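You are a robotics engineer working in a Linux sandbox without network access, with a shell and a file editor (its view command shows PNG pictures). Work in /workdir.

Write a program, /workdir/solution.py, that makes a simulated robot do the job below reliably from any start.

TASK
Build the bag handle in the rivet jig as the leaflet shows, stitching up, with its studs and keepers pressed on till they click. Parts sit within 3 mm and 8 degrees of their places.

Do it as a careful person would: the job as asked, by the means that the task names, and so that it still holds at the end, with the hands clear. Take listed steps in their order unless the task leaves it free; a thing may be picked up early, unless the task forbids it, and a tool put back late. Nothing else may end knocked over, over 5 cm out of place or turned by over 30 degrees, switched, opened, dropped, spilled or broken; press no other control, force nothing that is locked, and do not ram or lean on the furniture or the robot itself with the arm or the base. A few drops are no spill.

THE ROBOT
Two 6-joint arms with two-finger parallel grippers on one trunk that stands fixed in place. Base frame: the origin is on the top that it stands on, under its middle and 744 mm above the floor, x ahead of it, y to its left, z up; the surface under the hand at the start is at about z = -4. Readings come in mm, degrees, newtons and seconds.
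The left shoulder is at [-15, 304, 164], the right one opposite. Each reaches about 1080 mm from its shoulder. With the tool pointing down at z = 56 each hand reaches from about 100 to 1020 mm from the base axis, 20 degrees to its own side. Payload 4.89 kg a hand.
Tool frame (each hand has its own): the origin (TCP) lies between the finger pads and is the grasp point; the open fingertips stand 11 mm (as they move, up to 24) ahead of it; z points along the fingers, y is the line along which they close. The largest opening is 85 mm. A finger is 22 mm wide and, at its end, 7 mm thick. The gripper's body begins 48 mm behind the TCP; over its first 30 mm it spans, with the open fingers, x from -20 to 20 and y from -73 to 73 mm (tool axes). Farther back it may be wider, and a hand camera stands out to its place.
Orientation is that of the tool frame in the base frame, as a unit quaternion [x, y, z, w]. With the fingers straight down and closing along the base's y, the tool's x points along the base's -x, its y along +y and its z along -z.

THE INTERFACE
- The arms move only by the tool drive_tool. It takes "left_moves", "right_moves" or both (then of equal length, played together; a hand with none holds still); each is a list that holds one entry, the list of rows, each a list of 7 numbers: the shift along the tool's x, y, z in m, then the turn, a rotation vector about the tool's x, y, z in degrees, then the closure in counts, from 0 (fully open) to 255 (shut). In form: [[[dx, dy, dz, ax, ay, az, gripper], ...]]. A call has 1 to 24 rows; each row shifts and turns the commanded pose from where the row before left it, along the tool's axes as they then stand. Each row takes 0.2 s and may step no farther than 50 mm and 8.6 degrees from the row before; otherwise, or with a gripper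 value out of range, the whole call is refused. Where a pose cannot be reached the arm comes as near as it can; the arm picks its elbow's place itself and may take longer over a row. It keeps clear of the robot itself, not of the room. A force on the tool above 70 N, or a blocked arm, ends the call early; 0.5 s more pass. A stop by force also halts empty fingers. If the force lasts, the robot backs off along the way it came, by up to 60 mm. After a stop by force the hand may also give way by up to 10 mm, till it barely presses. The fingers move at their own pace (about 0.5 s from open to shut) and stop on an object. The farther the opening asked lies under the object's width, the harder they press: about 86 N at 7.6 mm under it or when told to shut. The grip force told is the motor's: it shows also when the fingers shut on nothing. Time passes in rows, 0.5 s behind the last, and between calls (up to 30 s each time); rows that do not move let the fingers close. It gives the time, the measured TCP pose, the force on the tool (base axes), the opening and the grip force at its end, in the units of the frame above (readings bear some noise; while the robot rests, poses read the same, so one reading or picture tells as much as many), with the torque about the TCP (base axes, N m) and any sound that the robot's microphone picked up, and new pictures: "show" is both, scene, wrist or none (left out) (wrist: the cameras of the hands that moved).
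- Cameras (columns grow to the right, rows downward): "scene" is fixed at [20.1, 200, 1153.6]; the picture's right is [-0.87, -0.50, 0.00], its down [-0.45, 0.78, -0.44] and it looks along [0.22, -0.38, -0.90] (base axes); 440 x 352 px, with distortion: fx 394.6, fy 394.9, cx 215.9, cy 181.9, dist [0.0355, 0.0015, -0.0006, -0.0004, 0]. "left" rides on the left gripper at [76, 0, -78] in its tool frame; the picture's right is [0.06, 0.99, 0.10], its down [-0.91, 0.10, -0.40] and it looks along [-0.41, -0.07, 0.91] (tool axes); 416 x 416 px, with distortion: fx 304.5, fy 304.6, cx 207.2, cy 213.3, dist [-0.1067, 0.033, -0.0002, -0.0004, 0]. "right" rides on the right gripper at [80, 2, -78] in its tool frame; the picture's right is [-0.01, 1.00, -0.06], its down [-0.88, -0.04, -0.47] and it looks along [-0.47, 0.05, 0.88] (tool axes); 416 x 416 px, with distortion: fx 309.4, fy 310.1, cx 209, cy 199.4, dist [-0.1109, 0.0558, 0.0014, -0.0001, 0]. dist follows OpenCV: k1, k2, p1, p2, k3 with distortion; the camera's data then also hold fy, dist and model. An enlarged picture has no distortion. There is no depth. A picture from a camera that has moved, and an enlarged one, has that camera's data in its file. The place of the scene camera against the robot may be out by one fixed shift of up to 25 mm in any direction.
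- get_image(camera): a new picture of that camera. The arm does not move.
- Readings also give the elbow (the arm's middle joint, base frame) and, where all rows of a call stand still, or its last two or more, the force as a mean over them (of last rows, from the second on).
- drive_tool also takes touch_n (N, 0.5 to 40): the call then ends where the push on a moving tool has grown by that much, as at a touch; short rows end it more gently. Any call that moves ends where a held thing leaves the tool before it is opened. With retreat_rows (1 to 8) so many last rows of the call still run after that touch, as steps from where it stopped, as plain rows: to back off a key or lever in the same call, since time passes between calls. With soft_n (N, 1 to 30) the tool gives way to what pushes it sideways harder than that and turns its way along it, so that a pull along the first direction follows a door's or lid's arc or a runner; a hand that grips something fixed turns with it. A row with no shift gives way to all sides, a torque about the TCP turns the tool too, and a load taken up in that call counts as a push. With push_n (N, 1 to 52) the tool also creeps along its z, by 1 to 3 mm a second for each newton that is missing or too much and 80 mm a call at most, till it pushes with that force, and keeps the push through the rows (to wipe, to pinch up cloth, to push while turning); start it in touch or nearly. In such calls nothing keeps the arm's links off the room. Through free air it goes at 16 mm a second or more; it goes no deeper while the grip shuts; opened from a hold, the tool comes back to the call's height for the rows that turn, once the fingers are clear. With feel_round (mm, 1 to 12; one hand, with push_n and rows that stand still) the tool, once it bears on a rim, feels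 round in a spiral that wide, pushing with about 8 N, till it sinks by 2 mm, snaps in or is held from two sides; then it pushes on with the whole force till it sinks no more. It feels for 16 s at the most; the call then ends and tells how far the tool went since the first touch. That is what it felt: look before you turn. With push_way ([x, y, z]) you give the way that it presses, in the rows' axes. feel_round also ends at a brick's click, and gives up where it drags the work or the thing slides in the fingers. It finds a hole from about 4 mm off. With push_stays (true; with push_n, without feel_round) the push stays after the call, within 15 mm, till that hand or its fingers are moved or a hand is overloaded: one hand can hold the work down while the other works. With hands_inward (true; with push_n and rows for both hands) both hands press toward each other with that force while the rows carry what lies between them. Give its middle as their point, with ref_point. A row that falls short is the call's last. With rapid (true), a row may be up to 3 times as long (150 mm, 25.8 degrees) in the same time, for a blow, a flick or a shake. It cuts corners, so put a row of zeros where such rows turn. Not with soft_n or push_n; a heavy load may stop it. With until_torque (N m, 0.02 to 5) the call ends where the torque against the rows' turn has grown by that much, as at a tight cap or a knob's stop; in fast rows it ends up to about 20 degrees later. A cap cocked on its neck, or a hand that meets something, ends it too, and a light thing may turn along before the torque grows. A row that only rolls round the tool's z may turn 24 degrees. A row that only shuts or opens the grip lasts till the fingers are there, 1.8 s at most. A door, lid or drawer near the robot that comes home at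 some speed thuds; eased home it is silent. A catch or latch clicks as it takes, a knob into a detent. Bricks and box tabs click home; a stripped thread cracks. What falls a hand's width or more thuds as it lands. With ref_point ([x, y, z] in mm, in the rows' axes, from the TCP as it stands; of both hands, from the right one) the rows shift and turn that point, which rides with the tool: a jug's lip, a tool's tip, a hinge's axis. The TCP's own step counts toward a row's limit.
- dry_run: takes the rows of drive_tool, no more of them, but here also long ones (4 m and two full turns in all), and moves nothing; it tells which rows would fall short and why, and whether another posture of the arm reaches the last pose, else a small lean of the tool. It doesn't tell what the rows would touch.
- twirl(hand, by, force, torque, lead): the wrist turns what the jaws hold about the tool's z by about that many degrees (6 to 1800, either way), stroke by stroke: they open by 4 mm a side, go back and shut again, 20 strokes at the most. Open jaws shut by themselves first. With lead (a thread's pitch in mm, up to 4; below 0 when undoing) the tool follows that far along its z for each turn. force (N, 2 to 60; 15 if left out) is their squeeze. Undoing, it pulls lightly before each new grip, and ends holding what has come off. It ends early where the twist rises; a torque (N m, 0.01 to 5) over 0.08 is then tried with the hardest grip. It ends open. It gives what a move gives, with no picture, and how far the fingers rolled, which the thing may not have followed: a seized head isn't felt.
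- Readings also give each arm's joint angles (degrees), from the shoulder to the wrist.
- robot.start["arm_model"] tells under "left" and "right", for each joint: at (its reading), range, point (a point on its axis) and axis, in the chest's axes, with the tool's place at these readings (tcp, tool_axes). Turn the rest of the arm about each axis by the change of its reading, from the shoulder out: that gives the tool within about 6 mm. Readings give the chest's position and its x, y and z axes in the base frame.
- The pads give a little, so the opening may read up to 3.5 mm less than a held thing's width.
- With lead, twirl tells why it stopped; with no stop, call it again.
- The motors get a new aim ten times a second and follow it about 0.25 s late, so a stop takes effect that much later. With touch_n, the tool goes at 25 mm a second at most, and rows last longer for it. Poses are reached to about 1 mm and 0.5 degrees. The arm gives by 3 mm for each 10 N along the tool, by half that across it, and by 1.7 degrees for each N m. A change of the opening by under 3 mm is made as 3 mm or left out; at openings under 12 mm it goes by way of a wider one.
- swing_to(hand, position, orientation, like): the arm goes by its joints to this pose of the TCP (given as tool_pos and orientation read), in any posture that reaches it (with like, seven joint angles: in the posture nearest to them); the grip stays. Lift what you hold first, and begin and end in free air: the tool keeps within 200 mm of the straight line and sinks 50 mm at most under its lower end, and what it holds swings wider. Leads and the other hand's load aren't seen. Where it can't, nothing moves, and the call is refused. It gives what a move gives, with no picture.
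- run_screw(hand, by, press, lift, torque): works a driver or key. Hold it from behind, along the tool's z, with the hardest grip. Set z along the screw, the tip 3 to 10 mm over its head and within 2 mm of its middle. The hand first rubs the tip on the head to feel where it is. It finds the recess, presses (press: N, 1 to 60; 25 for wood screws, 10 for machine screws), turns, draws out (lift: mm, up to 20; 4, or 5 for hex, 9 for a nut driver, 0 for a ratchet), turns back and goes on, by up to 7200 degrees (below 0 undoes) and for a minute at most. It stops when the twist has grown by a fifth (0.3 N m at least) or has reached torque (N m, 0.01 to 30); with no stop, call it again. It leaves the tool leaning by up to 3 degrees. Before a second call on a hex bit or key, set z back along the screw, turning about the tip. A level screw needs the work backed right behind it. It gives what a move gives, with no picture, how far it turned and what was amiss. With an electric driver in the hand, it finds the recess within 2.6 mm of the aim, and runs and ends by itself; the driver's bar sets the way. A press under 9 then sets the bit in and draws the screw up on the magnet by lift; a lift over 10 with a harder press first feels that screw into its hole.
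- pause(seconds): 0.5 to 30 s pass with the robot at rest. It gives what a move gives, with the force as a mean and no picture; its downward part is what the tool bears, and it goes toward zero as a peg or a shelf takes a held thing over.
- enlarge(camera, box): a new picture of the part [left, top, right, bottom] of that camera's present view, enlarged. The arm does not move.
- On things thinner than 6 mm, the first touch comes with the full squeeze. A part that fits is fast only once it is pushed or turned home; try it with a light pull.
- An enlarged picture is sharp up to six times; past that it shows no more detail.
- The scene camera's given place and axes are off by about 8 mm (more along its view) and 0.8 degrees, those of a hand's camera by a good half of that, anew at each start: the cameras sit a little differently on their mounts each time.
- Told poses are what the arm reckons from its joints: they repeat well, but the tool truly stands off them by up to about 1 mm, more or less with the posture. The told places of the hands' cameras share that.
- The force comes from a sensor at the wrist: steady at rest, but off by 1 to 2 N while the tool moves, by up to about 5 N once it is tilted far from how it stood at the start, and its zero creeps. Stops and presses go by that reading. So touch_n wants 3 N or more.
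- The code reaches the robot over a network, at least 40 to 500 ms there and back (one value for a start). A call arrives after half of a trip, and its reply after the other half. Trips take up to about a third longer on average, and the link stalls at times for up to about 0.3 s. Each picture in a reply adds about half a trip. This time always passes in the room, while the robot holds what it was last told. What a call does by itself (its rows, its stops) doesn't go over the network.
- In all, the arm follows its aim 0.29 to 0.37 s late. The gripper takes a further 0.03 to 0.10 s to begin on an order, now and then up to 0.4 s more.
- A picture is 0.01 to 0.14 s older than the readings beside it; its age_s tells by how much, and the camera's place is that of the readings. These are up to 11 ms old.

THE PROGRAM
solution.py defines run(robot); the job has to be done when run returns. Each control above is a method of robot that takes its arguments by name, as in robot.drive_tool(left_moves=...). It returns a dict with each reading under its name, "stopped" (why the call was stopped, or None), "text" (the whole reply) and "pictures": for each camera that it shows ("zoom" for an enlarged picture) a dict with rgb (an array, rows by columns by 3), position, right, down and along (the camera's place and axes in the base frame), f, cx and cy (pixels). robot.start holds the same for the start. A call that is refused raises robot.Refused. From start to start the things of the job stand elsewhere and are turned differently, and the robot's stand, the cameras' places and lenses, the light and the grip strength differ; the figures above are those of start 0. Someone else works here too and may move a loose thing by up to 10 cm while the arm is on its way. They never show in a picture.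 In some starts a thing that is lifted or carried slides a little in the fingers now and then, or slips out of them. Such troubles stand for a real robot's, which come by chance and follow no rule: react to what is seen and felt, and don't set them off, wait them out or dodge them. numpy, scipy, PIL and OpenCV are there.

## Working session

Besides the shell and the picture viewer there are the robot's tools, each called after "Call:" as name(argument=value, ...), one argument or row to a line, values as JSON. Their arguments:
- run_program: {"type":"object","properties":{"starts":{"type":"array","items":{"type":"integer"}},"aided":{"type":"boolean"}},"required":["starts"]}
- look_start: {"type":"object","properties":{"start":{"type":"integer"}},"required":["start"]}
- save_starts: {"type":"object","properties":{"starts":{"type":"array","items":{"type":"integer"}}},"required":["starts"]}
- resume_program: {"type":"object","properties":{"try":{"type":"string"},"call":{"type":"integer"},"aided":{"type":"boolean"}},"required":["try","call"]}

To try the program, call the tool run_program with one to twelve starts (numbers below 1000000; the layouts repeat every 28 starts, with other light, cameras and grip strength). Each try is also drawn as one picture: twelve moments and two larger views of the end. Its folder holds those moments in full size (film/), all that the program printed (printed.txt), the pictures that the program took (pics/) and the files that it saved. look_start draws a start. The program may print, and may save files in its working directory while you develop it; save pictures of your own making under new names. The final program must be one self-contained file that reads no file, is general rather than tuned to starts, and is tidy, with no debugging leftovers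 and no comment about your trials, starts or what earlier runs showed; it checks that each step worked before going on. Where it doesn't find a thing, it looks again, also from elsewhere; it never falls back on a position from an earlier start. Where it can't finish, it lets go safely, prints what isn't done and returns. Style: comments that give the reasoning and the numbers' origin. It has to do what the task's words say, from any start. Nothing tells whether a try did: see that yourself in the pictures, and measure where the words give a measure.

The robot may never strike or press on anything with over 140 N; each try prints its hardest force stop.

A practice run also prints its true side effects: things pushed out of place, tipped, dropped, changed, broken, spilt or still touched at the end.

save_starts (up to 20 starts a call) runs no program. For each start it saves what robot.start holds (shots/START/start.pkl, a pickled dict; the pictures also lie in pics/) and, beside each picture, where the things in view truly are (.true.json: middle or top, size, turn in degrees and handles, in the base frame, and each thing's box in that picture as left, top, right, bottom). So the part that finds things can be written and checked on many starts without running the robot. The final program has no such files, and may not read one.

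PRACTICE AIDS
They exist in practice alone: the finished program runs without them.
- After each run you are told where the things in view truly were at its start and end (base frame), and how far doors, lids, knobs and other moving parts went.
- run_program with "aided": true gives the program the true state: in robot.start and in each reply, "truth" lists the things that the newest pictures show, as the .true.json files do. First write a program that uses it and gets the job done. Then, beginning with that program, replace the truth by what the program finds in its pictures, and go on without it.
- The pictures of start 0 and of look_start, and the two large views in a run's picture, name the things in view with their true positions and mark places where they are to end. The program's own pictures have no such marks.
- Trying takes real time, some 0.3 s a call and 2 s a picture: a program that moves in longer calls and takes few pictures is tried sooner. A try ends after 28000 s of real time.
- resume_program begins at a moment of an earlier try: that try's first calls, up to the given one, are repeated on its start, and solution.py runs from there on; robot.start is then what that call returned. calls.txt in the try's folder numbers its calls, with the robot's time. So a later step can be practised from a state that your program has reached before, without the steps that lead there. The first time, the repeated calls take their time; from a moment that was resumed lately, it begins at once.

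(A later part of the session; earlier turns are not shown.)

```bash
cd /workdir && cat src/80_take.py src/90_build.py
```

```text
# ---------------------------------------------------------------------------------------------
# Picking up and setting down
# ---------------------------------------------------------------------------------------------
Grasp = collections.namedtuple("Grasp", "hand grip yaw tilt")
APPROACH = 55.0  # the hand waits this far back from a grasp while it looks at the part
FINGER_ROOM = 12.0  # the fingers come down this much wider than the part
RELEASE = 8.0  # and open by this much to let go
SEEN, CLEARLY_SEEN = 0.55, 0.78  # a true fit finds 0.65 to 1 of its edges


def grasp_pose(part, grasp):
    """The tool pose that brings the lowest bit of the pads to the grip's place on the part."""
    grip, level = grasp.grip, part.R @ turn("y", -part.lie)
    R, width = aim(grasp.yaw, grasp.tilt), grip.width * part.scale
    aside = np.clip(grip.shown + grasp.tilt / 4, -7.5, 7.5)  # tilted pads hold by a corner
    height = part.seen_from(part.p, level).foot() + 11 * abs(R[2, 0]) + aside * R[2, 0]
    tips = part.scale * np.array([grip.x, 0, grip.z]) - aside * R[:, 0] + height * UP
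    p, R = part.p + level @ (tips - fingertip(width) * R[:, 2]), level @ R
    return p + max(grasp.hand.jig.table + 0.3 - lowest_tip(p, R, width), 0) * UP, R


def lowest_tip(p, R, opening):
    half = opening / 2 + 7
    return (corners((-11, 11), (-half, half), [fingertip(opening)]) @ R.T + p)[:, 2].min()


def pose_for(held, goal):
    """The tool pose that brings a held part to the goal."""
    R = goal.R @ held.R.T
    return goal.p - R @ held.p, R


def crowding(p, R, opening, neighbours):
    """0 if fingers and hand stay 5 mm off the neighbours; more, the nearer they come."""
    half = opening / 2 + 4
    pads = corners((-8, -3, 3, 8), (-half, half), fingertip(opening) - np.arange(4, 30, 6), [4])
    balls = np.vstack([pads, np.delete(gripper_balls(round(opening)), (7, 10), 0)])
    balls[:, :3] = balls[:, :3] @ R.T + p
    room = gap(balls, neighbours)
    return 6 * max(5 - room, 0) + 30 * max(-room, 0)


def grasps(hands, part, neighbours):
    """Yields ways to take the part, the easiest first, each with where the other arm should be."""
    found = []
    per_degree = 3 if part.kind.holes > 1 else 1  # a strip could pivot in a corner grip
    for lean in range(0, 41, 8):
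        for hand, grip, tilt in itertools.product(hands, part.kind.lies[part.lie], {lean, -lean}):
            opening = grip.width * part.scale + FINGER_ROOM
            for yaw in () if grip.tilt and lean else grip.yaws:
                grasp = Grasp(hand, grip, yaw, grip.tilt + tilt)
                p, R = grasp_pose(part, grasp)
                cost, rest = hand.trouble([(p, R), (p - APPROACH * R[:, 2], R)], opening)
                if cost < np.inf:
                    cost += per_degree * lean + grip.bother + crowding(p, R, opening, neighbours)
                    found.append((cost, grasp, rest))
        found.sort(key=lambda option: option[0])
        while found and (lean == 40 or found[0][0] < per_degree * (lean + 8)):
            yield found.pop(0)[1:]


def fit_as_expected(view, part):
    """The fit of a part that lies the way it was sighted, some millimetres from that place."""
    strip = part.kind.holes > 1
    turns = range(-3, 4) if strip else [0] if part.kind.round and not part.lie else range(-15, 16, 3)
    level = turn("z", part.yaw)
    seed = view.search([part.turned(turn("z", angle) @ part.R) for angle in turns],
                       level.T[:2], (45, 6) if strip else (9, 9))[0]
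    return view.refine(seed, level, (9, 9, 3 if part.kind.holes else 0.3, 0.05, 0.05,
                                     9 if len(turns) > 1 else 0.05))


def stray_poses(part, jig):
    """All the ways in which a part might lie where it was sighted, if it was moved or fell."""
    kind, on_jig = part.kind, jig.covers(part.box(), 15).any()
    if kind.holes > 1:
        ways = itertools.product(part.yaw + np.arange(-4, 5, 2), range(-12, 13, 4))
    elif kind.holes:
        ways = itertools.product(part.yaw + np.r_[-24:25:8, 156:205:8], (-20, -10, 0, 10, 20))
    else:
        ways = [(yaw, lie) for lie in kind.lies
                for yaw in range(0, 360 if lie % 180 else 1 if kind.round else 180, 12)]
    grounds = [0, REST_HEIGHT / 2, REST_HEIGHT] if kind.holes else [0, PLATE_TOP]
    grounds += [BAR_TOP + LEATHER / 2, BAR_TOP + 3 * LEATHER] * on_jig.item()
    for (yaw, lie), ground in itertools.product(ways, grounds):
        pose = part.turned(turn("z", yaw) @ turn("y", lie))
        yield pose.moved((jig.table + ground * jig.scale - pose.foot()) * UP)


def inspect(hand, part, upset):
    """The part as a close-up of its sighting shows it."""
    view = Edges(keep("hover", hand.zoom(part.box(14)), part=(part.name, part.p, part.R, part.scale)), part.middle())
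    found = fit_as_expected(view, part)
    first = found.trust
    if upset or found.trust < CLEARLY_SEEN:
        seeds = view.search(stray_poses(part, hand.jig), turn("z", part.yaw).T[:2],
                            (45 if part.kind.holes > 1 else 18, 18))
        doubt = (9, 9, 3, 3, 4, 9) if part.kind.holes else (9, 9, 0.6, 1, 2, 9)
        strays = [view.refine(seed, turn("z", seed.yaw), doubt) for seed in seeds[:10]]
        # Among so many poses one is bound to fit a little better by chance.
        found = max(found, *strays, key=lambda fit: fit.trust + 0.08 * (fit is found))
    if part.name == "post" and hand.jig.covers(found.p) and not view.brassy(found):
        found.trust = 0.0
    LOG[-1]["fit"] = (found.name, found.p, found.R, found.scale, found.trust)
    note("inspect", len(LOG) - 1, part.name, found.p, found.p - part.p, "yaw", wrap(found.yaw - part.yaw), "slant", found.slant, "trust", first, found.trust)
    return found


def look_in_hand(hand):
    """Update the held part's pose from a picture: it may have slid or pivoted in the pads."""
    part = hand.held.moved(hand.p, hand.R)
    view = Edges(keep("held", hand.zoom(part.box(8)), part=(part.name, part.p, part.R, part.scale)), part.middle())
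    found = view.refine(part, hand.R, (1, 1, 0.5, 0.3, 1.5, 0.5))
    first = found.trust
    if found.trust < CLEARLY_SEEN:
        pivot = hand.p + (fingertip(hand.opening) - 3) * hand.R[:, 2]
        swung = [part.seen_from(pivot, hand.R).moved(pivot, hand.R @ turn("y", angle))
                 for angle in range(-15, 16, 3)]
        slid = [view.refine(seed, hand.R, (3, 1, 1.5, 0.3, 5, 0.5), prior=part)
                for seed in view.search(swung, hand.R.T[::2], (7, 3))[:5]]
        found = max(found, *slid, key=lambda fit: fit.trust + 0.08 * (fit is found))
    LOG[-1]["fit"] = (found.name, found.p, found.R, found.scale, found.trust)
    found = found.seen_from(hand.p, hand.R)
    note("held", len(LOG) - 1, found.p, found.p - hand.held.p, Rotation.from_matrix(found.R @ hand.held.R.T).as_rotvec(degrees=True), "trust", first, found.trust, "w", hand.opening)
    if found.trust > SEEN:
        hand.hold(found)


def let_go(hand):
    hand.hold(None)
    hand.squeeze(hand.opening + RELEASE)
    hand.back_off(24, pace=7)


class Picker:
    """Takes loose parts from the table, and puts them back."""

    def __init__(self, place, stock):
        self.place, self.stock = place, stock
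        self.hand = place.left  # the hand that last went for a part
        self.vacated = []  # parts as they lay before they were taken: these places are free

    def hover(self, part, goals):
        """Bring a hand over the part, for a grasp that also suits one of the goals, or return None."""
        for grasp, rest in itertools.islice(
                grasps(self.place.hands, part, self.stock.neighbours(part)), 60):
            hand, (p, R) = grasp.hand, grasp_pose(part, grasp)
            suits = part.lie or any(hand.trouble([pose_for(part.seen_from(p, R), goal)])[0] < 40
                                    for goal in goals)
            opening = max(grasp.grip.width * part.scale + FINGER_ROOM, 34)  # to see past the fingers
            if suits and hand.other.park(rest) \
                    and hand.travel(p - APPROACH * R[:, 2], R, opening, then=[(p, R)]):
                note("hover", part.name, round(part.trust, 2), part.p, hand.name, grasp.grip.x, grasp.grip.width, grasp.grip.shown, grasp[2:], "t", hand.reply["t"])
                self.hand = hand
                return grasp
        note("no grasp", part.name, part.p)
        return None

    def find(self, name, goals):
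        """A part of this kind and a grasp, with that hand right over it."""
        for _ in range(25):
            part = sighting = self.stock.best(name)
            for _ in range(3):  # a part that lies otherwise than sighted needs another grasp
                grasp = self.hover(part, goals)
                if grasp is None:
                    break
                expected, part = part, inspect(grasp.hand, part, self.stock.upset)
                if part.trust < SEEN or self.stock.is_built(part):
                    break
                if part.lie == expected.lie and np.linalg.norm(part.p - expected.p) < 15 \
                        and angle_between(part.R, expected.R) < 20:
                    return part, grasp
            self.stock.refuted.append(sighting)
            if grasp and sighting.trust > 0.6:
                self.stock.upset = True  # someone may have moved it
                self.stock.look_round(sighting.p)
        raise Failed(f"no {name} was found within reach")

    def grip(self, part, grasp):
        """Close on the part and lift it."""
        hand, width = grasp.hand, grasp.grip.width * part.scale
        p, R = grasp_pose(part, grasp)
        if hand.drive([(p - 18 * R[:, 2], R)], 5, width + FINGER_ROOM, rest=1, touch_n=8) \
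                or hand.drive([(p, R)], 5, touch_n=6):
            note("  bumped", hand.p - p, hand.force)
            # A touch near the end is the ground that the part lies on.
            if np.linalg.norm(hand.p - p) > 3:
                half = hand.opening / 2 + 4
                tips = corners([0], (-half, half), [fingertip(hand.opening) + 4]) @ R.T + hand.p
                self.stock.in_the_way.append(np.c_[tips, (6, 6)])
                raise Mishap(f"something lies in the way of the {part.name}")
        hand.squeeze(width - PINCH)
        held = part.seen_from(hand.p, hand.R)
        note("  grip", hand.p - p, "w", hand.opening - width, hand.reply[hand.name + "_grip_force"], hand.force, held.p)
        if abs(hand.opening - width) > PINCH / 2:
            raise Mishap(f"the fingers did not close on the {part.name} as planned")
        hand.hold(held.moved((0, -held.middle()[1], 0)))  # closing centres it
        hand.rise(8, pace=4)
        hand.drive([(p + 40 * UP - 27 * R[:, 2], R)], shift=20)

    def take(self, name, goals):
        """Pick up a part of this kind, the right way up. Returns the hand that holds it."""
        for _ in range(8):
            part, grasp = self.find(name, goals)
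            self.stock.forget(part)
            self.stock.last_seen = part
            self.grip(part, grasp)
            if not grasp.hand.jig.covers(part.box(), 10).any():
                self.vacated.append(part)
            if not part.lie:
                return grasp.hand
            self.set_down(RIGHTING[1] if grasp.grip.tilt else grasp.tilt)
        raise Failed(f"the {name} could not be stood upright")

    def set_down(self, tilt):
        """Put the held part where a part lay before, with the hand leaning by `tilt`."""
        hand, held = self.hand, self.hand.held
        neighbours, options = self.stock.neighbours(), []
        for free in self.vacated:
            if free.kind.holes != held.kind.holes or flat_gap(free.balls(), neighbours) < 5:
                continue
            for yaw in free.yaw + np.array(ALONG if held.kind.holes else ANY_YAW):
                R = aim(yaw, tilt)
                load = held.moved(np.zeros(3), R)
                p = at_height(free.middle() - load.middle(),
                              free.foot() - min(load.foot(), lowest_tip(0, R, hand.opening)))
                cost, rest = hand.trouble([(p, R), (p + APPROACH * UP, R)])
                # Near the jig both hands reach it from all sides.
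                cost += crowding(p, R, 45, neighbours) + apart(p, hand.jig.middle) / 30
                options.append((cost, rest, p, R))
        for cost, rest, p, R in sorted(options, key=lambda option: option[0])[:30]:
            if cost < np.inf and hand.other.park(rest) \
                    and hand.travel(p + APPROACH * UP, R, then=[(p, R)]):
                break
        hand.drive([(at_height(hand.p, hand.jig.table + 10), hand.R)], 3, touch_n=4)
        part = held.moved(hand.p, hand.R)
        note("set down", part.name, part.p, part.slant, "tilt", tilt, len(options), hand.reply["t"])
        let_go(hand)
        self.stock.expect(part)


# ---------------------------------------------------------------------------------------------
# Building
# ---------------------------------------------------------------------------------------------
KIT = {"post": 5, "beige": 1, "black": 1, "core": 1, "tab": 2, "stud": 5, "keeper": 2}
OVER_POSTS = 34.0  # a part is brought over the bar this high: the posts stand 17 mm above it
# A part that has found its seat stops less than this above it (a stud or keeper rests on its
# catch, 2.5 mm high); one that has missed the post stops 4.7 mm high or more.
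FOUND_SEAT = 4.0
# Where a part ends on the jig, from how far above that it is let down slowly, and its possible turns.
Seat = collections.namedtuple("Seat", "name along up lead yaws")


def seats(bottom, top):
    """The leaflet's steps."""
    return ([Seat("post", x, -POCKET_DEPTH, 7, ANY_YAW) for x in POCKETS]
            + [Seat(bottom, 0, 0, 22, ALONG), Seat("core", 0, LEATHER, 18, ALONG),
               Seat("tab", POCKETS[0], LEATHER, 18, (180,)), Seat("tab", POCKETS[4], LEATHER, 18, (0,)),
               Seat(top, 0, 2 * LEATHER, 15, ALONG)]
            + [Seat("stud", x, 3 * LEATHER, 11, ANY_YAW) for x in POCKETS]
            + [Seat("keeper", x, 3 * LEATHER - 9, 13, ALONG) for x in (-87.5, 87.5)])


def seated(jig, seat):
    """The poses in which the part may sit."""
    return [Part(seat.name, jig.at((seat.along, 0, seat.up)), turn("z", jig.yaw + yaw), jig.scale)
            for yaw in seat.yaws]


def carry(hand, seat):
    """Bring the held part over its seat. Returns the pose in which it is to sit."""
    options, over = [], (OVER_POSTS - seat.up) * UP
    for goal in seated(hand.jig, seat):
        p, R = pose_for(hand.held, goal)
        cost, rest = hand.trouble([(p, R), (p + over, R)])
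        options.append((cost + crowding(p, R, hand.opening + RELEASE, hand.jig.guides()), goal, rest))
    for cost, goal, rest in sorted(options, key=lambda option: option[0]):
        p, R = pose_for(hand.held, goal)
        if cost < np.inf and hand.other.park(rest) and hand.travel(p + over, R, then=[(p, R)]):
            return goal
    raise Mishap(f"there is no way to the jig with the {seat.name} held like this")


def lower(hand, seat, goal):
    """Let the held part down into its seat, feeling for it if need be."""
    for radius in (2, 3, 4):
        look_in_hand(hand)
        p, R = pose_for(hand.held, goal)
        if not hand.drive([(p + seat.lead * UP, R)], 5, rest=1, touch_n=8):
            hand.drive([(p - UP, R)], 1.5, touch_n=5)
        note("PLACE", seat.name, hand.p - p, hand.force)
        # A pocket is too shallow to tell by height alone whether the post is in it.
        if seat.name == "post" or FOUND_SEAT - 0.5 < hand.p[2] - p[2] < seat.lead:
            hand.drive([], rest=1, push_n=8, feel_round=radius)
            note("  felt", hand.p - p, hand.force)
            if seat.name == "keeper" and not hand.snapped:  # nothing centres it along the handle
                along = goal.R[:, 0]
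                hand.drive([(hand.p + UP + (p - hand.p) @ along * along, R)], rest=1)
        if hand.snapped or hand.p[2] - p[2] < FOUND_SEAT:
            return
        hand.drive([(p + (OVER_POSTS - seat.up) * UP, R)], 5)
    raise Mishap(f"the {seat.name} does not go into its seat")


def press_home(hand, goal):
    """Press a stud or keeper with the shut fingertips, harder and harder, until it clicks."""
    top = goal.at((0, 0, goal.bounds()[1][2])) + fingertip(0) * UP
    R = aim(bearing(-hand.R[:, 0]))
    hand.drive([(top + 14 * UP, R)])
    hand.squeeze(0)
    touched = hand.drive([(top - 4 * UP, R)], 1.5, touch_n=4)
    note("  top", hand.p - top, hand.force)
    if touched and hand.p[2] - top[2] < 6:
        for force in (12, 22, 36, 52, 52):
            hand.drive([], rest=6, push_n=force)
            note("  press", force, hand.p - top, hand.force)
            if hand.snapped:
                break
    height = hand.p[2] - top[2]
    hand.rise(45, pace=10)
    if not hand.snapped and abs(height) > 1.5:
        raise Mishap(f"the {goal.name} did not click on")


def sits(hand, seat):
    """Whether a picture, from one side or another, shows the part in its seat."""
    goal, facing = seated(hand.jig, seat)[0], bearing(-hand.R[:, 0])
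    for yaws in ((0, 30, -30), (180, 150, 210), (90, -90, 60, -60)):
        if not hand.go_to_any(((goal.p + HOVER * UP, aim(facing + yaw)) for yaw in yaws), TIGHT, 45):
            continue
        view = Edges(keep("check", hand.zoom(goal.box(8)), part=(goal.name, goal.p, goal.R, goal.scale)), goal.middle())
        lean = 5 if seat.name == "post" else 0.3
        found = view.refine(view.search([goal], goal.R.T[:2], (3, 3))[0], goal.R,
                            (3, 3, 0.7, lean, lean, 2))
        LOG[-1]["fit"] = (found.name, found.p, found.R, found.scale, found.trust)
        note("check", len(LOG) - 1, seat.name, (found.p - goal.p) @ goal.R, "turn", angle_between(found.R, goal.R), found.slant, "trust", found.trust)
        # A post with one side up on its pocket's rim leans by 9 degrees.
        if found.trust > SEEN and apart(found.p, goal.p) < 2.2 and found.slant < 5.5 \
                and (seat.name != "post" or view.brassy(found)):
            return True
    return False


class Builder:
    """Works through the leaflet's steps, beginning a step again when something goes wrong."""

    def __init__(self, place, order):
        self.stock = Stock(place)
        self.picker = Picker(place, self.stock)
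        self.steps = seats(*order)

    def to_do(self):
        return [seat for seat in self.steps if seat not in self.stock.built]

    def check_posts(self, hand):
        """Something that fell or was fetched from the jig may have knocked a post over."""
        hand.other.park()
        fallen = [seat for seat in self.stock.built if not sits(hand, seat)]
        for seat in fallen:
            self.stock.expect(self.stock.built.pop(seat))
        if fallen:
            raise Mishap("a post no longer stands in its pocket")

    def fit(self, seat):
        hand = self.picker.take(seat.name, seated(self.picker.hand.jig, seat))
        hand.snapped = False
        look_in_hand(hand)
        if self.stock.upset and seat == self.steps[len(POCKETS)]:
            self.check_posts(hand.other)
        goal = self.stock.last_seen = carry(hand, seat)
        lower(hand, seat, goal)
        if seat.name == "keeper":  # wedge it, so that it stays upright under the fingertips
            hand.drive([], rest=5, push_n=12)
        let_go(hand)
        if seat.name in ("stud", "keeper"):
            press_home(hand, goal)
        elif not sits(hand, seat):
            raise Mishap(f"the {seat.name} is not seen in its seat")
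        self.stock.built[seat] = goal

    def recover(self):
        """Get the hand free after a mishap, and see where the part has got to."""
        hand, self.stock.upset = self.picker.hand, True
        if hand.held:
            try:
                return self.picker.set_down(-np.degrees(np.arcsin(hand.held.R[0, 2])))
            except Mishap as mishap:
                print(f"{mishap}".capitalize())
        if hand.opening < WIDE_OPEN - RELEASE:
            let_go(hand)
        self.stock.expect(self.stock.last_seen)
        self.stock.look_round(hand.p)

    def build(self):
        self.stock.survey(KIT)
        mishaps = collections.Counter()
        while self.to_do():
            seat = self.to_do()[0]
            try:
                self.fit(seat)
            except Mishap as mishap:
                note("MISHAP", mishap, self.picker.hand.p, self.picker.hand.reply["t"])
                print(f"{mishap}; trying again".capitalize())
                mishaps[seat] += 1
                self.recover()
                if mishaps[seat] > 6:
                    raise Failed(mishap) from None
```

```bash
cd /workdir && grep -v "no way" runs/021_start6/notes.txt | awk '/hover stud/{f=1} f' | cut -c1-220 | head -120
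```

```text
hover stud 0.99 [ 227.26 -221.24   -0.05] right 0 15 0 (200, 0) t 476.1
inspect 67 stud [ 226.43 -223.05   -0.1 ] [-0.83 -1.82 -0.05] yaw -0.0 slant 0.0 trust 0.92 0.92
  grip [-0.43 -0.15 -0.14] w -0.17 26.1 [-0.3  1.1  0.4] [-0.47  0.09 24.1 ]
held 68 [ 0.26 -0.44 24.09] [ 0.73 -0.46 -0.01] [ 0.  -0.3  0. ] trust 0.83 0.83 w 14.3
held 69 [ 0.28 -0.58 23.89] [ 0.02 -0.14 -0.2 ] [-0.    0.07 -0.  ] trust 0.94 0.94 w 14.3
   >> 495.7 heard: snap | stopped in row 8 (right hand): touch
PLACE stud [ 0.24 -0.56  1.87] [-1.6 -0.6 -0.4]
   >> 503.7 stopped in row 12 (right hand): touch
  top [ 0.43 -0.29  0.48] [-0.3  1.1  1.2]
  press 12 [ 1.13  0.51 -0.02] [-1.4  0.  12. ]
hover stud 0.99 [ 327.76 -155.99   -0.05] right 0 15 0 (200, 0) t 509.5
inspect 70 stud [ 327.52 -155.4    -0.14] [-0.24  0.59 -0.09] yaw -0.0 slant 0.0 trust 0.9 0.9
  grip [-0.12  0.6  -0.44] w -0.17 21.5 [-0.6  0.9  0.2] [ 0.24 -0.62 23.84]
held 71 [ 0.59 -0.56 23.71] [ 0.35 -0.55 -0.12] [-0.  -0.1 -0. ] trust 0.86 0.86 w 14.3
held 72 [ 0.98 -0.52 23.61] [ 0.39  0.04 -0.1 ] [-0.   -0.08  0.  ] trust 1.0 1.0 w 14.3
   >> 525.6 heard: snap | stopped in row 9 (right hand): touch
PLACE stud [-0.16 -0.46  1.65] [-0.4 -0.6  0.1]
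   >> 533.4 stopped in row 13 (right hand): touch
  top [0.33 0.12 0.48] [-0.6  1.1  1.2]
  press 12 [ 0.73  0.92 -0.22] [-1.1  0.4 11.6]
hover stud 0.98 [387.16 -44.99  -0.05] right 0 15 0 (240, 0) t 539.5
inspect 73 stud [386.37 -44.61  -0.1 ] [-0.79  0.38 -0.06] yaw -0.0 slant 0.0 trust 0.92 0.92
  grip [ 0.33  0.01 -0.14] w -3.57 0.0 [-0.4  1.3 -0.1] [ 0.15  0.32 24.1 ]
MISHAP the fingers did not close on the stud as planned [386.7 -44.6  24. ] 544.9
view 74 right [365.66  56.71 308.14] 461 t 552.1
hover stud 0.97 [139.24  93.56  -0.05] left 0 15 0 (80, 0) t 561.6
inspect 75 stud [138.46  95.91  -0.11] [-0.77  2.35 -0.06] yaw 0.0 slant 0.0 trust 0.95 0.95
  grip [-0.16  0.09  0.13] w -0.17 21.6 [ 0.8 -0.3 -1. ] [-0.08 -0.07 24.31]
held 76 [ 0.3   0.38 24.1 ] [ 0.38  0.41 -0.22] [ 0.    0.15 -0.  ] trust 0.88 0.88 w 14.3
held 77 [ 0.58 -0.07 24.05] [ 0.28 -0.44 -0.05] [-0.   -0.03  0.  ] trust 0.97 0.97 w 14.3
   >> 580.6 stopped in row 6 (left hand): touch
PLACE stud [0.21 0.2  5.3 ] [ 0.2 -0.3 -0.8]
   >> 583.6 the left tool went since the first touch: [-0.9, 0.6, -3.4] | heard: snap | stopped in row 1 (left hand): it sank and bears again, or is held from two sides
  felt [-0.29  0.9   1.6 ] [ 0.2 -0.3  1.1]
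   >> 591.1 stopped in row 11 (left hand): touch
  top [-0.02  0.44  0.73] [0.7 0.4 1.8]
  press 12 [ 0.18 -0.26  0.13] [-0.1  0.7 13.7]
hover stud 0.94 [440.95 -53.1   -0.05] left 0 15 0 (80, 0) t 598.3
inspect 78 stud [440.89 -52.46  -0.03] [-0.06  0.64  0.02] yaw 0.0 slant 0.0 trust 0.99 0.99
  grip [ 0.31  0.46 -0.55] w -0.17 31.2 [ 0.8 -0.7 -0.2] [ 0.28 -0.46 23.63]
held 79 [ 0.71 -0.04 23.66] [ 0.43 -0.05  0.04] [ 0.   -0.09 -0.  ] trust 0.88 0.88 w 14.3
held 80 [ 0.84  0.1  23.64] [ 0.13  0.14 -0.03] [-0.    0.01 -0.  ] trust 0.97 0.97 w 14.3
   >> 614.8 stopped in row 9 (left hand): touch
PLACE stud [-0.34  0.54  2.72] [ 0.2 -1.5  0.8]
   >> 622.4 stopped in row 11 (left hand): touch
  top [0.56 0.25 1.83] [ 0.2 -0.2  1.1]
   >> 624.6 heard: snap
  press 12 [ 1.16 -0.15 -0.17] [-2.   1.  14.1]
hover stud 0.92 [ 75.86 -13.31  -0.05] right 0 15 0 (340, 32) t 633.3
inspect 81 stud [ 76.08 -12.66   0.18] [0.22 0.65 0.23] yaw 179.89 slant 1.7 trust 0.86 0.97
hover stud 0.97 [ 76.08 -12.66   0.18] right 0 15 0 (180, 32) t 636.2
inspect 82 stud [ 76.12 -12.04   0.24] [0.04 0.62 0.06] yaw 0.0 slant 1.7 trust 0.99 0.99
  grip [ 0.2  -0.52  0.78] w -0.47 16.5 [-0.3  2.   0.4] [ 9.03 -0.62 26.43]
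held 83 [ 9.11 -0.42 26.3 ] [ 0.08 -0.4  -0.12] [-0.01 -0.27  0.01] trust 0.95 0.95 w 14.0
held 84 [ 9.25 -0.66 26.3 ] [ 0.14 -0.24 -0.  ] [ 0.   -0.11 -0.  ] trust 0.73 0.73 w 14.0
   >> 659.4 stopped in row 7 (right hand): touch
PLACE stud [-0.11 -0.11  6.64] [-0.7  2.2 -0.1]
   >> 668.3 the right tool went since the first touch: [-7.4, -2.2, -3.4] | stopped in row 1 (right hand): it sank and bears again, or is held from two sides
  felt [-8.41 -1.91  3.54] [-1.1  2.2 -0.2]
  top [-0.18 -0.42 -4.72] [-0.6  1.3  0.1]
MISHAP the stud did not click on [289.3 218.7 106.8] 678.9
view 85 right [285.15 175.16 319.23] 433 t 684.3
hover stud 0.6 [386.37 -44.61  -0.05] right 0 15 0 (320, 0) t 688.1
inspect 86 stud [395.37 -51.03  -0.05] [ 9.   -6.43  0.  ] yaw 0.0 slant 0.0 trust 0.0 0.0
hover stud 0.6 [289.48 219.22  30.34] right 0 15 0 (80, 8) t 693.0
inspect 87 stud [311.43 230.79   7.13] [ 21.95  11.57 -23.21] yaw 167.0 slant 90.38 trust 0.28 0.53
view 88 left [144.53 684.57 320.05] 355 t 702.8
view 89 right [ 359.76 -470.07  293.4 ] 302 t 713.6
view 90 right [518.62 214.21 297.5 ] 257 t 719.8
view 91 right [512.3  -28.68 313.46] 253 t 725.7
hover stud 0.32 [173.49 457.14  -0.05] left 0 15 0 (60, 32) t 735.7
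inspect 92 stud [168.02 449.41  12.44] [-5.47 -7.73 12.49] yaw 157.58 slant 90.22 trust 0.14 0.55
hover stud 0.55 [168.02 449.41  12.44] left 6 12.5 0 (270, 32) t 737.6
inspect 93 stud [159.38 427.41   7.15] [ -8.64 -22.    -5.29] yaw 161.96 slant 89.47 trust 0.33 0.55
hover stud 0.55 [159.38 427.41   7.15] left 6 12.5 -7 (90, 32) t 754.6
inspect 94 stud [159.54 423.98   7.06] [ 0.16 -3.43 -0.08] yaw -1.54 slant 89.47 trust 0.42 0.42
view 95 left [288.59 626.32 266.91] 248 t 766.8
view 96 left [119.12 -47.14 298.3 ] 239 t 778.0
view 97 left [521.67 162.12 243.1 ] 234 t 784.1
hover stud 0.5 [586.61 228.74  -0.05] left 0 15 0 (80, 24) t 789.2
inspect 98 stud [588.88 225.68  12.67] [ 2.27 -3.06 12.72] yaw -156.04 slant 89.69 trust 0.13 0.24
view 99 left [ 459.95 -161.9   301.7 ] 230 t 799.9
view 100 left [ 86.26 138.32 299.27] 215 t 806.3
view 101 left [494.61 207.04 248.54] 215 t 811.6
hover stud 0.34 [193.03 -72.67  -0.05] right 0 15 -7 (260, 0) t 817.6
inspect 102 stud [182.71 -79.71  29.18] [-10.32  -7.04  29.22] yaw -146.55 slant 89.56 trust 0.28 0.42
view 103 right [ 486.46 -266.8   312.61] 212 t 827.0
view 104 left [594.99 422.96 287.26] 195 t 832.6
hover stud 0.47 [781.95 669.46  -0.05] left 0 15 0 (100, 24) t 837.6
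inspect 105 stud [779.05 680.7   12.72] [-2.89 11.24 12.77] yaw -164.32 slant 90.21 trust 0.22 0.5
view 106 left [ 50.73 115.21 287.77] 195 t 848.2
view 107 left [128.49 601.67 228.03] 195 t 859.8
view 108 left [538.   243.17 262.79] 192 t 870.8
hover stud 0.45 [345.5  283.54  -0.05] right 0 15 7 (240, 0) t 878.0
inspect 109 stud [334.96 279.2   13.  ] [-10.54  -4.35  13.05] yaw 34.5 slant 89.72 trust 0.24 0.4
view 110 right [ 475.59 -181.21  332.22] 187 t 888.6
view 111 left [147.25 588.53 226.55] 181 t 901.2
view 112 left [ 500.76 -162.22  283.44] 178 t 909.9
hover stud 0.4 [267.38 -92.97  -0.05] right 0 15 0 (340, 0) t 915.8
inspect 113 stud [263.61 -84.66  -0.04] [-3.76  8.31  0.01] yaw -0.0 slant 0.0 trust 0.4 0.4
view 114 left [560.16 227.16 278.23] 177 t 930.0
view 115 left [499.92 182.62 261.84] 176 t 933.1
view 116 left [496.03 209.64 317.75] 175 t 937.5
view 117 left [ 457.4  -212.14  247.31] 175 t 945.2
hover stud 0.29 [ -26.14 -328.31   -0.05] left 0 15 0 (40, 16) t 956.6
inspect 118 stud [ -32.67 -327.3     6.86] [-6.53  1.02  6.91] yaw -89.89 slant 90.2 trust 0.23 0.37
hover stud 0.28 [175.44 492.15  -0.05] left 0 15 0 (240, -40) t 972.2
inspect 119 stud [158.08 512.46  12.67] [-17.36  20.31  12.72] yaw 173.26 slant 90.11 trust 0.17 0.38
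view 120 left [ 87.    -7.92 305.63] 172 t 983.4
view 121 left [394.15 250.   278.75] 171 t 1002.7
view 122 left [105.99  41.08 286.04] 164 t 1018.5
hover stud 0.42 [102.57 -57.52  -0.05] right 0 15 0 (320, 0) t 1032.8
inspect 123 stud [ 89.62 -75.86   7.19] [-12.94 -18.35   7.23] yaw -85.76 slant 89.19 trust 0.05 0.42
view 124 left [104.2  -77.87 270.26] 164 t 1048.9
view 125 left [ 78.91 -83.67 250.85] 161 t 1052.0
view 126 left [ 54.18 -70.59 304.06] 155 t 1054.5
hover stud 0.34 [-27.11 318.19  -0.05] left 0 15 0 (180, 24) t 1080.3
inspect 127 stud [-34.22 324.84   6.89] [-7.1   6.64  6.94] yaw -52.58 slant 89.98 trust 0.14 0.32
view 128 right [ 441.38 -149.4   275.97] 153 t 1088.6
view 129 right [ 432.3  -212.27  242.45] 152 t 1092.5
```

```bash
cd /workdir && grep -v "no way" runs/021_start11/notes.txt | awk '/hover core/{f=1} f' | cut -c1-200 | head -60
```

```text
hover core 0.96 [292.56 385.56  14.18] right 0 25 0 (0, 0) t 488.2
inspect 56 core [291.   384.    12.67] [-1.57 -1.56 -1.51] yaw 0.95 slant 0.0 trust 1.0 1.0
  grip [ 0.3  -0.2   0.34] w -0.25 24.3 [-0.3 -0.6  0.1] [-0.37 -0.09 21.73]
held 57 [-0.17  0.09 21.91] [0.2  0.1  0.18] [ 0.01 -0.53 -0.1 ] trust 0.94 0.94 w 26.0
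held 58 [-0.07 -0.07 21.82] [ 0.1  -0.16 -0.09] [ 0.02  0.32 -0.01] trust 0.95 0.95 w 26.0
   >> 512.3 stopped in row 13 (right hand): touch
PLACE core [-0.36  0.02  1.68] [ 0.9 -0.2  0.7]
check 59 core [ 0.48  0.37 -0.01] turn 0.17 0.16 trust 0.92
no grasp tab [ 183.95 -396.68   14.18]
hover tab 0.66 [ 250.1  -413.46   14.18] left -8 25 0 (0, 0) t 537.1
inspect 60 tab [ 250.17 -412.08   13.65] [ 0.07  1.38 -0.53] yaw -5.93 slant 0.0 trust 0.84 0.84
  grip [ 0.34 -0.4  -0.14] w 0.15 22.9 [ 0.4 -0.4  0.3] [-7.99 -0.35 21.26]
held 61 [-8.18 -0.05 21.2 ] [-0.19 -0.06 -0.06] [ 0.02 -0.88  0.01] trust 0.9 0.9 w 26.4
held 62 [-8.35 -0.03 20.88] [-0.16  0.02 -0.32] [-0.04  0.68  0.2 ] trust 0.77 0.77 w 26.4
   >> 558.3 stopped in row 13 (left hand): touch
PLACE tab [-0.23 -0.38  1.98] [-0.3 -0.8  0.7]
check 63 tab [ 0.03 -0.32  0.08] turn 0.15 0.02 trust 0.68
hover tab 0.54 [316.01 710.79  14.18] left -8 25 0 (180, 0) t 573.7
inspect 64 tab [337.36 719.7   22.92] [21.35  8.91  8.74] yaw 23.0 slant 21.35 trust 0.16 0.27
view 65 left [144.53 682.04 284.44] 407 t 589.5
view 66 left [605.79 727.1  275.8 ] 339 t 606.4
view 67 left [648.86  70.49 326.09] 316 t 616.1
view 68 left [ 92.34 184.45 296.86] 303 t 627.5
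view 69 right [ 518.66 -600.63  265.44] 285 t 638.0
view 70 right [540.67  19.64 316.83] 282 t 645.4
view 71 left [ 72.15  45.57 280.96] 270 t 658.8
view 72 right [ 54.84 -25.94 316.19] 258 t 676.0
view 73 right [ 495.55 -353.68  276.65] 256 t 685.4
view 74 right [  83.82 -537.13  324.85] 214 t 692.0
view 75 right [ 484.02 -392.46  313.5 ] 213 t 701.7
view 76 left [599.45 403.25 280.5 ] 189 t 716.6
view 77 left [ 61.41 655.66 266.28] 180 t 723.8
view 78 left [ 566.86 -154.19  312.13] 179 t 739.8
view 79 left [543.84  99.57 305.4 ] 179 t 745.8
view 80 left [576.37  50.1  288.5 ] 173 t 750.4
view 81 left [599.38 -82.53 301.56] 171 t 755.4
view 82 right [ 528.27 -387.8   257.  ] 170 t 766.4
view 83 right [ 115.   -493.3   313.52] 170 t 773.1
view 84 right [ 470.25 -334.69  279.32] 169 t 779.6
```

```bash
cd /workdir && grep -v "no way" runs/021_start27/notes.txt | grep -n "no grasp\|MISHAP\|^calib\|border\|rests" | cut -c1-200 | head -30; ls runs/021_start27; grep -n "no way" runs/021_start27/notes.txt | head -70 | cut -c1-100 | awk 'NR%4==0'; grep "^calib\|border\|rests" runs/021_start11/notes.txt
```

```text
1:border left 689.88 496.45
2:border right 627.76 465.93
3:rests [25, 0, 60, -60, 100, -100, 140, -140]
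4:rests [25, 0, 60, -60, 100, -100, -140]
8:calib left 9 27 [ 2.28 -2.14 -9.33 -0.2   0.47  0.27] [216.32 -27.73  16.66  75.86   0.93] 0.93 miss 0.06 0.14 r 6.89
9:calib right 9 27 [-3.66  1.5  -5.78  0.11  0.3  -0.23] [217.01 -27.96  16.58  75.8    0.93] 0.93 miss 0.14 0.44 r 6.89
183:no grasp stud [ 64.28 328.46  -2.92]
190:no grasp stud [ 54.46 507.03  -2.92]
234:no grasp stud [410.02 337.91  -2.92]
267:no grasp stud [ 70.69 505.16  -2.92]
calls.txt
film
film.png
log.pkl
notes.txt
pics
printed.txt
solution.py
trace.pkl
170:  no way right [183.55 415.09  73.93] dry run
190:  no way right [ 60.19 295.71  73.93] dry run
194:  no way left [ 58.28 280.42  64.98] dry run
198:  no way right [ 75.07 281.26  64.89] dry run
205:  no way right [  9.91 -63.51  77.04] dry run
209:  no way right [ 22.65 -77.14  76.25] route
259:  no way left [ -47.25 -298.68   74.02] route
265:  no way left [388.52 425.34 335.  ] route
269:  no way left [388.52 425.34 335.  ] route
273:  no way left [388.52 425.34 335.  ] route
277:  no way right [ 388.52 -425.34  335.  ] route
281:  no way right [ 388.52 -425.34  335.  ] route
285:  no way right [ 388.52 -425.34  335.  ] route
289:  no way right [ 388.52 -425.34  335.  ] route
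293:  no way left [388.52 425.34 335.  ] route
297:  no way left [388.52 425.34 335.  ] route
301:  no way left [388.52 425.34 335.  ] route
border left 905.5 497.87
border right 623.94 471.32
rests [25, 0, 60, -60, 100, -100, 140, -140]
rests [25, 0, 60, -60, 100, -100, -140]
calib left 9 27 [-2.09  3.09 -3.46  0.17  0.13  0.18] [272.48 -64.14  20.15  86.41   1.05] 1.05 miss 0.11 0.3 r 6.96
calib right 9 27 [ 3.89  1.7  -2.54 -0.14 -0.42 -0.12] [272.38 -64.32  19.23  86.43   1.05] 1.05 miss 0.11 0.26 r 6.96
```

```bash
cd /workdir && ls runs/021_start6 runs | head -150 | tr '\n' ' '; cat runs/021_start6/printed.txt | tail -30 | cut -c1-400
```

```text
runs: 002_start1 004_start0 006_start0 007_start0 008_start26 008_start6 009_start100 009_start101 009_start102 009_start103 009_start104 009_start105 009_start106 009_start107 009_start108 009_start109 009_start110 009_start111 010_start0 010_start2 010_start7 011_start0 012_start18 012_start2 012_start7 013_start26 014_start11 014_start26 014_start7 015_start0 016_start9 017_start15 018_start1 019_start0 019_start2 019_start3 019_start4 019_start5 019_start6 019_start7 019_start8 020_start4 020_start8 021_start10 021_start11 021_start12 021_start13 021_start16 021_start2 021_start26 021_start27 021_start3 021_start5 021_start6 021_start7 022_start2 023_start12 024_start12 025_start12  runs/021_start6: calls.txt film film.png log.pkl notes.txt pics printed.txt solution.py trace.pkl The fingers did not close on the stud as planned; trying again
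The stud did not click on; trying again
Something lies in the way of the stud; trying again
The fingers did not close on the stud as planned; trying again
The stud did not click on; trying again
FAILED no stud was found within reach ['stud', 'keeper', 'keeper']
```

```bash
cd /workdir && sed -n '150,268p' runs/021_start27/notes.txt | cut -c1-170
```

```text
   >> 740.8 heard: snap
  press 22 [ 0.76  1.14 -0.16] [-1.9 -2.5 21.9]
hover stud 0.93 [ 245.75 -419.9    -2.92] left 0 15 0 (120, 0) t 757.2
inspect 85 stud [ 245.63 -418.94   -2.96] [-0.12  0.96 -0.04] yaw 0.0 slant 0.0 trust 0.54 0.54
view 86 right [ 345.85 -359.46  273.83] 277 t 770.2
  no way right [-43.42 300.15  73.93] route
  no way right [-48.4  316.7   76.25] route
hover stud 0.46 [-32.17 324.26  -2.92] right 0 15 0 (180, 16) t 782.8
inspect 87 stud [-37.78 325.66  -2.92] [-5.61  1.4   0.  ] yaw 0.0 slant 0.0 trust 0.26 0.26
hover stud 0.45 [ 247.25 -419.47   -2.92] left 0 15 0 (120, 0) t 801.8
inspect 88 stud [ 245.6  -418.88   -2.98] [-1.65  0.6  -0.06] yaw 0.0 slant 0.0 trust 0.54 0.54
view 89 left [ 62.07  54.4  267.93] 263 t 821.5
view 90 right [  67.03 -104.43  272.28] 243 t 835.0
hover stud 0.56 [292.87 139.91  -2.92] left 0 15 0 (80, 0) t 841.3
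inspect 91 stud [280.36 147.04  33.46] [-12.51   7.13  36.39] yaw -150.28 slant 90.06 trust 0.28 0.42
hover stud 0.48 [153.37 319.91  -2.92] right 0 15 0 (20, 8) t 854.8
inspect 92 stud [159.42 321.55   9.62] [ 6.05  1.64 12.54] yaw -49.36 slant 89.64 trust 0.21 0.36
view 93 left [ 448.73 -232.82  283.7 ] 236 t 871.1
view 94 left [290.65 528.28 238.07] 233 t 880.1
  no way right [175.18 415.09  76.25] dry run
  no way right [183.55 415.09  73.93] dry run
  no way right [191.51 415.09  70.11] route
hover stud 0.38 [150.54 415.09  -2.92] left 0 15 -7 (0, 40) t 902.3
inspect 95 stud [159.62 403.97   4.08] [  9.08 -11.11   7.01] yaw 103.23 slant 89.48 trust 0.24 0.42
view 96 left [ 89.26 -17.4  309.85] 224 t 914.3
view 97 right [ 134.87 -573.62  310.01] 205 t 926.6
view 98 right [540.16 258.79 263.46] 197 t 940.1
hover stud 0.32 [315.   324.78  -2.92] left 0 15 0 (180, 0) t 944.8
inspect 99 stud [300.56 334.51   9.61] [-14.44   9.72  12.53] yaw 70.67 slant 89.98 trust 0.22 0.36
view 100 left [ 465.5  -215.06  295.88] 195 t 955.4
view 101 right [ 94.22   2.91 281.2 ] 190 t 969.0
view 102 right [ 447.85 -212.66  276.78] 190 t 975.2
view 103 right [ 86.47 -85.62 272.58] 184 t 980.7
hover stud 0.5 [233.8  156.78  -2.92] left 0 15 0 (280, 0) t 986.8
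inspect 104 stud [232.27 151.88  -2.92] [-1.53 -4.91 -0.  ] yaw 0.0 slant 0.0 trust 0.28 0.28
view 105 right [ 474.38 -134.83  278.05] 184 t 997.0
view 106 right [ 450.55 -201.02  280.19] 181 t 1001.7
view 107 right [ 69.32 -64.   267.53] 176 t 1007.3
  no way right [ 61.23 304.02  76.25] dry run
  no way right [ 69.77 304.45  76.25] dry run
  no way right [ 60.19 295.71  73.93] dry run
  no way right [ 71.63 296.29  73.93] dry run
  no way right [ 59.2  287.82  70.11] dry run
  no way right [ 73.41 288.53  70.11] dry run
  no way left [ 58.28 280.42  64.98] dry run
  no way left [ 75.07 281.26  64.98] dry run
  no way right [ 58.28 280.42  64.89] dry run
  no way right [ 75.07 281.26  64.89] dry run
  no way right [ 75.07 281.26  64.89] dry run
no grasp stud [ 64.28 328.46  -2.92]
view 108 left [121.49 583.9  305.01] 174 t 1044.0
view 109 left [109.68  14.39 256.07] 171 t 1058.3
  no way right [ 13.8  -72.65  76.25] route
  no way right [ 16.05 -62.97  77.04] route
  no way right [ 19.81 -71.04  76.25] route
  no way right [  9.91 -63.51  77.04] dry run
  no way right [ 14.39 -79.35  76.25] route
  no way right [ 13.03 -63.78  77.04] dry run
  no way right [ 18.61 -61.18  77.04] dry run
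  no way right [ 22.65 -77.14  76.25] route
  no way left [ 18.61 -61.18  77.13] dry run
  no way right [  7.61 -72.11  76.25] route
  no way right [  8.12 -70.21  77.04] dry run
hover stud 0.42 [ 12.24 -54.82  -2.92] right 0 15 0 (340, 24) t 1068.8
inspect 110 stud [  5.37 -49.47  -2.92] [-6.88  5.34  0.  ] yaw -0.0 slant 0.0 trust 0.23 0.23
view 111 right [545.87 194.71 308.07] 168 t 1085.0
view 112 right [482.21 -87.95 265.82] 166 t 1090.0
no grasp stud [ 54.46 507.03  -2.92]
view 113 right [ 215.67 -364.23  287.36] 164 t 1095.5
view 114 right [ 461.92 -173.31  302.21] 163 t 1110.3
view 115 right [ 495.33 -171.47  295.18] 160 t 1113.1
hover stud 0.34 [ -0.66 523.15  -2.92] left 0 15 0 (80, 32) t 1125.4
inspect 116 stud [ 18.85 517.31   9.61] [19.51 -5.84 12.54] yaw -141.73 slant 90.05 trust 0.12 0.32
view 117 right [117.47 -63.04 287.95] 158 t 1141.8
hover stud 0.44 [ 202.98 -215.07   -2.92] right 0 15 -7 (340, -8) t 1147.2
inspect 118 stud [ 205.19 -206.42    9.55] [ 2.21  8.65 12.47] yaw 118.71 slant 89.7 trust 0.4 0.53
view 119 left [520.85 535.52 253.54] 157 t 1161.6
view 120 left [ 52.14 108.71 296.12] 154 t 1169.2
view 121 right [  62.29 -127.82  269.26] 153 t 1181.4
hover stud 0.33 [ 433.36 -208.42   -2.92] left 0 15 -7 (160, 0) t 1188.3
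inspect 122 stud [ 431.4  -217.42    9.73] [-1.96 -9.   12.65] yaw -109.32 slant 91.46 trust 0.31 0.54
view 123 left [599.52 125.14 307.58] 151 t 1201.7
view 124 left [589.22 130.18 281.69] 151 t 1204.4
view 125 left [ 382.45 -209.8   238.66] 149 t 1212.8
view 126 right [ 75.7  -56.93 310.39] 148 t 1231.2
hover stud 0.39 [ 137.07 -194.33   -2.92] right 0 15 -7 (260, -8) t 1238.4
inspect 127 stud [ 140.54 -201.7    25.01] [ 3.47 -7.37 27.93] yaw 26.69 slant 90.79 trust 0.29 0.54
view 128 right [ 70.35  44.42 302.45] 146 t 1247.0
view 129 right [ 50.08 -82.95 297.89] 145 t 1251.8
view 130 right [ 61.36 -84.33 252.42] 145 t 1254.8
hover stud 0.51 [40.23 89.28 -2.92] left 0 15 0 (40, 0) t 1263.0
inspect 131 stud [35.09 95.71 -2.92] [-5.14  6.43  0.  ] yaw 0.0 slant 0.0 trust 0.0 0.0
view 132 right [ 442.09 -224.93  307.56] 145 t 1275.8
view 133 right [ 461.4  -178.39  310.09] 144 t 1279.5
view 134 right [573.34 216.06 248.94] 144 t 1288.9
view 135 right [ 478.84 -152.14  264.61] 144 t 1298.3
hover stud 0.31 [48.11 64.77 -2.92] left 0 15 0 (20, 16) t 1304.9
inspect 136 stud [44.28 44.05  9.67] [ -3.83 -20.72  12.59] yaw 12.37 slant 89.49 trust 0.17 0.3
view 137 left [ 478.01 -168.68  233.57] 144 t 1319.1
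view 138 right [ 72.57 -32.8  249.92] 144 t 1338.4
view 139 left [ 50.55  26.4  257.46] 144 t 1360.5
view 140 right [ 56.37  65.83 241.68] 143 t 1378.1
view 141 left [566.74 164.52 290.79] 140 t 1393.6
hover stud 0.28 [32.3  70.72 -2.92] left 0 15 0 (20, 16) t 1401.5
inspect 142 stud [38.86 46.45  9.7 ] [  6.56 -24.27  12.63] yaw -34.83 slant 90.25 trust 0.17 0.31
view 143 left [598.07 170.12 292.06] 140 t 1409.3
view 144 right [543.16 -51.21 290.04] 140 t 1419.0
view 145 right [ 208.96 -537.47  279.44] 137 t 1427.9
view 146 left [ 60.9  -18.99 272.96] 137 t 1448.3
  no way left [ -47.25 -298.68   74.02] route
  no way left [ -36.37 -313.54   77.13] dry run
hover stud 0.43 [ -35.35 -322.48   -2.92] left 0 15 0 (180, 8) t 1457.8
inspect 147 stud [ -46.41 -322.94    9.71] [-11.07  -0.46  12.63] yaw -116.42 slant 89.61 trust 0.27 0.38
  no way left [388.52 425.34 335.  ] route
  no way left [388.52 425.34 335.  ] route
  no way left [388.52 425.34 335.  ] route
  no way right [ 388.52 -425.34  335.  ] route
  no way left [388.52 425.34 335.  ] route
  no way left [388.52 425.34 335.  ] route
```

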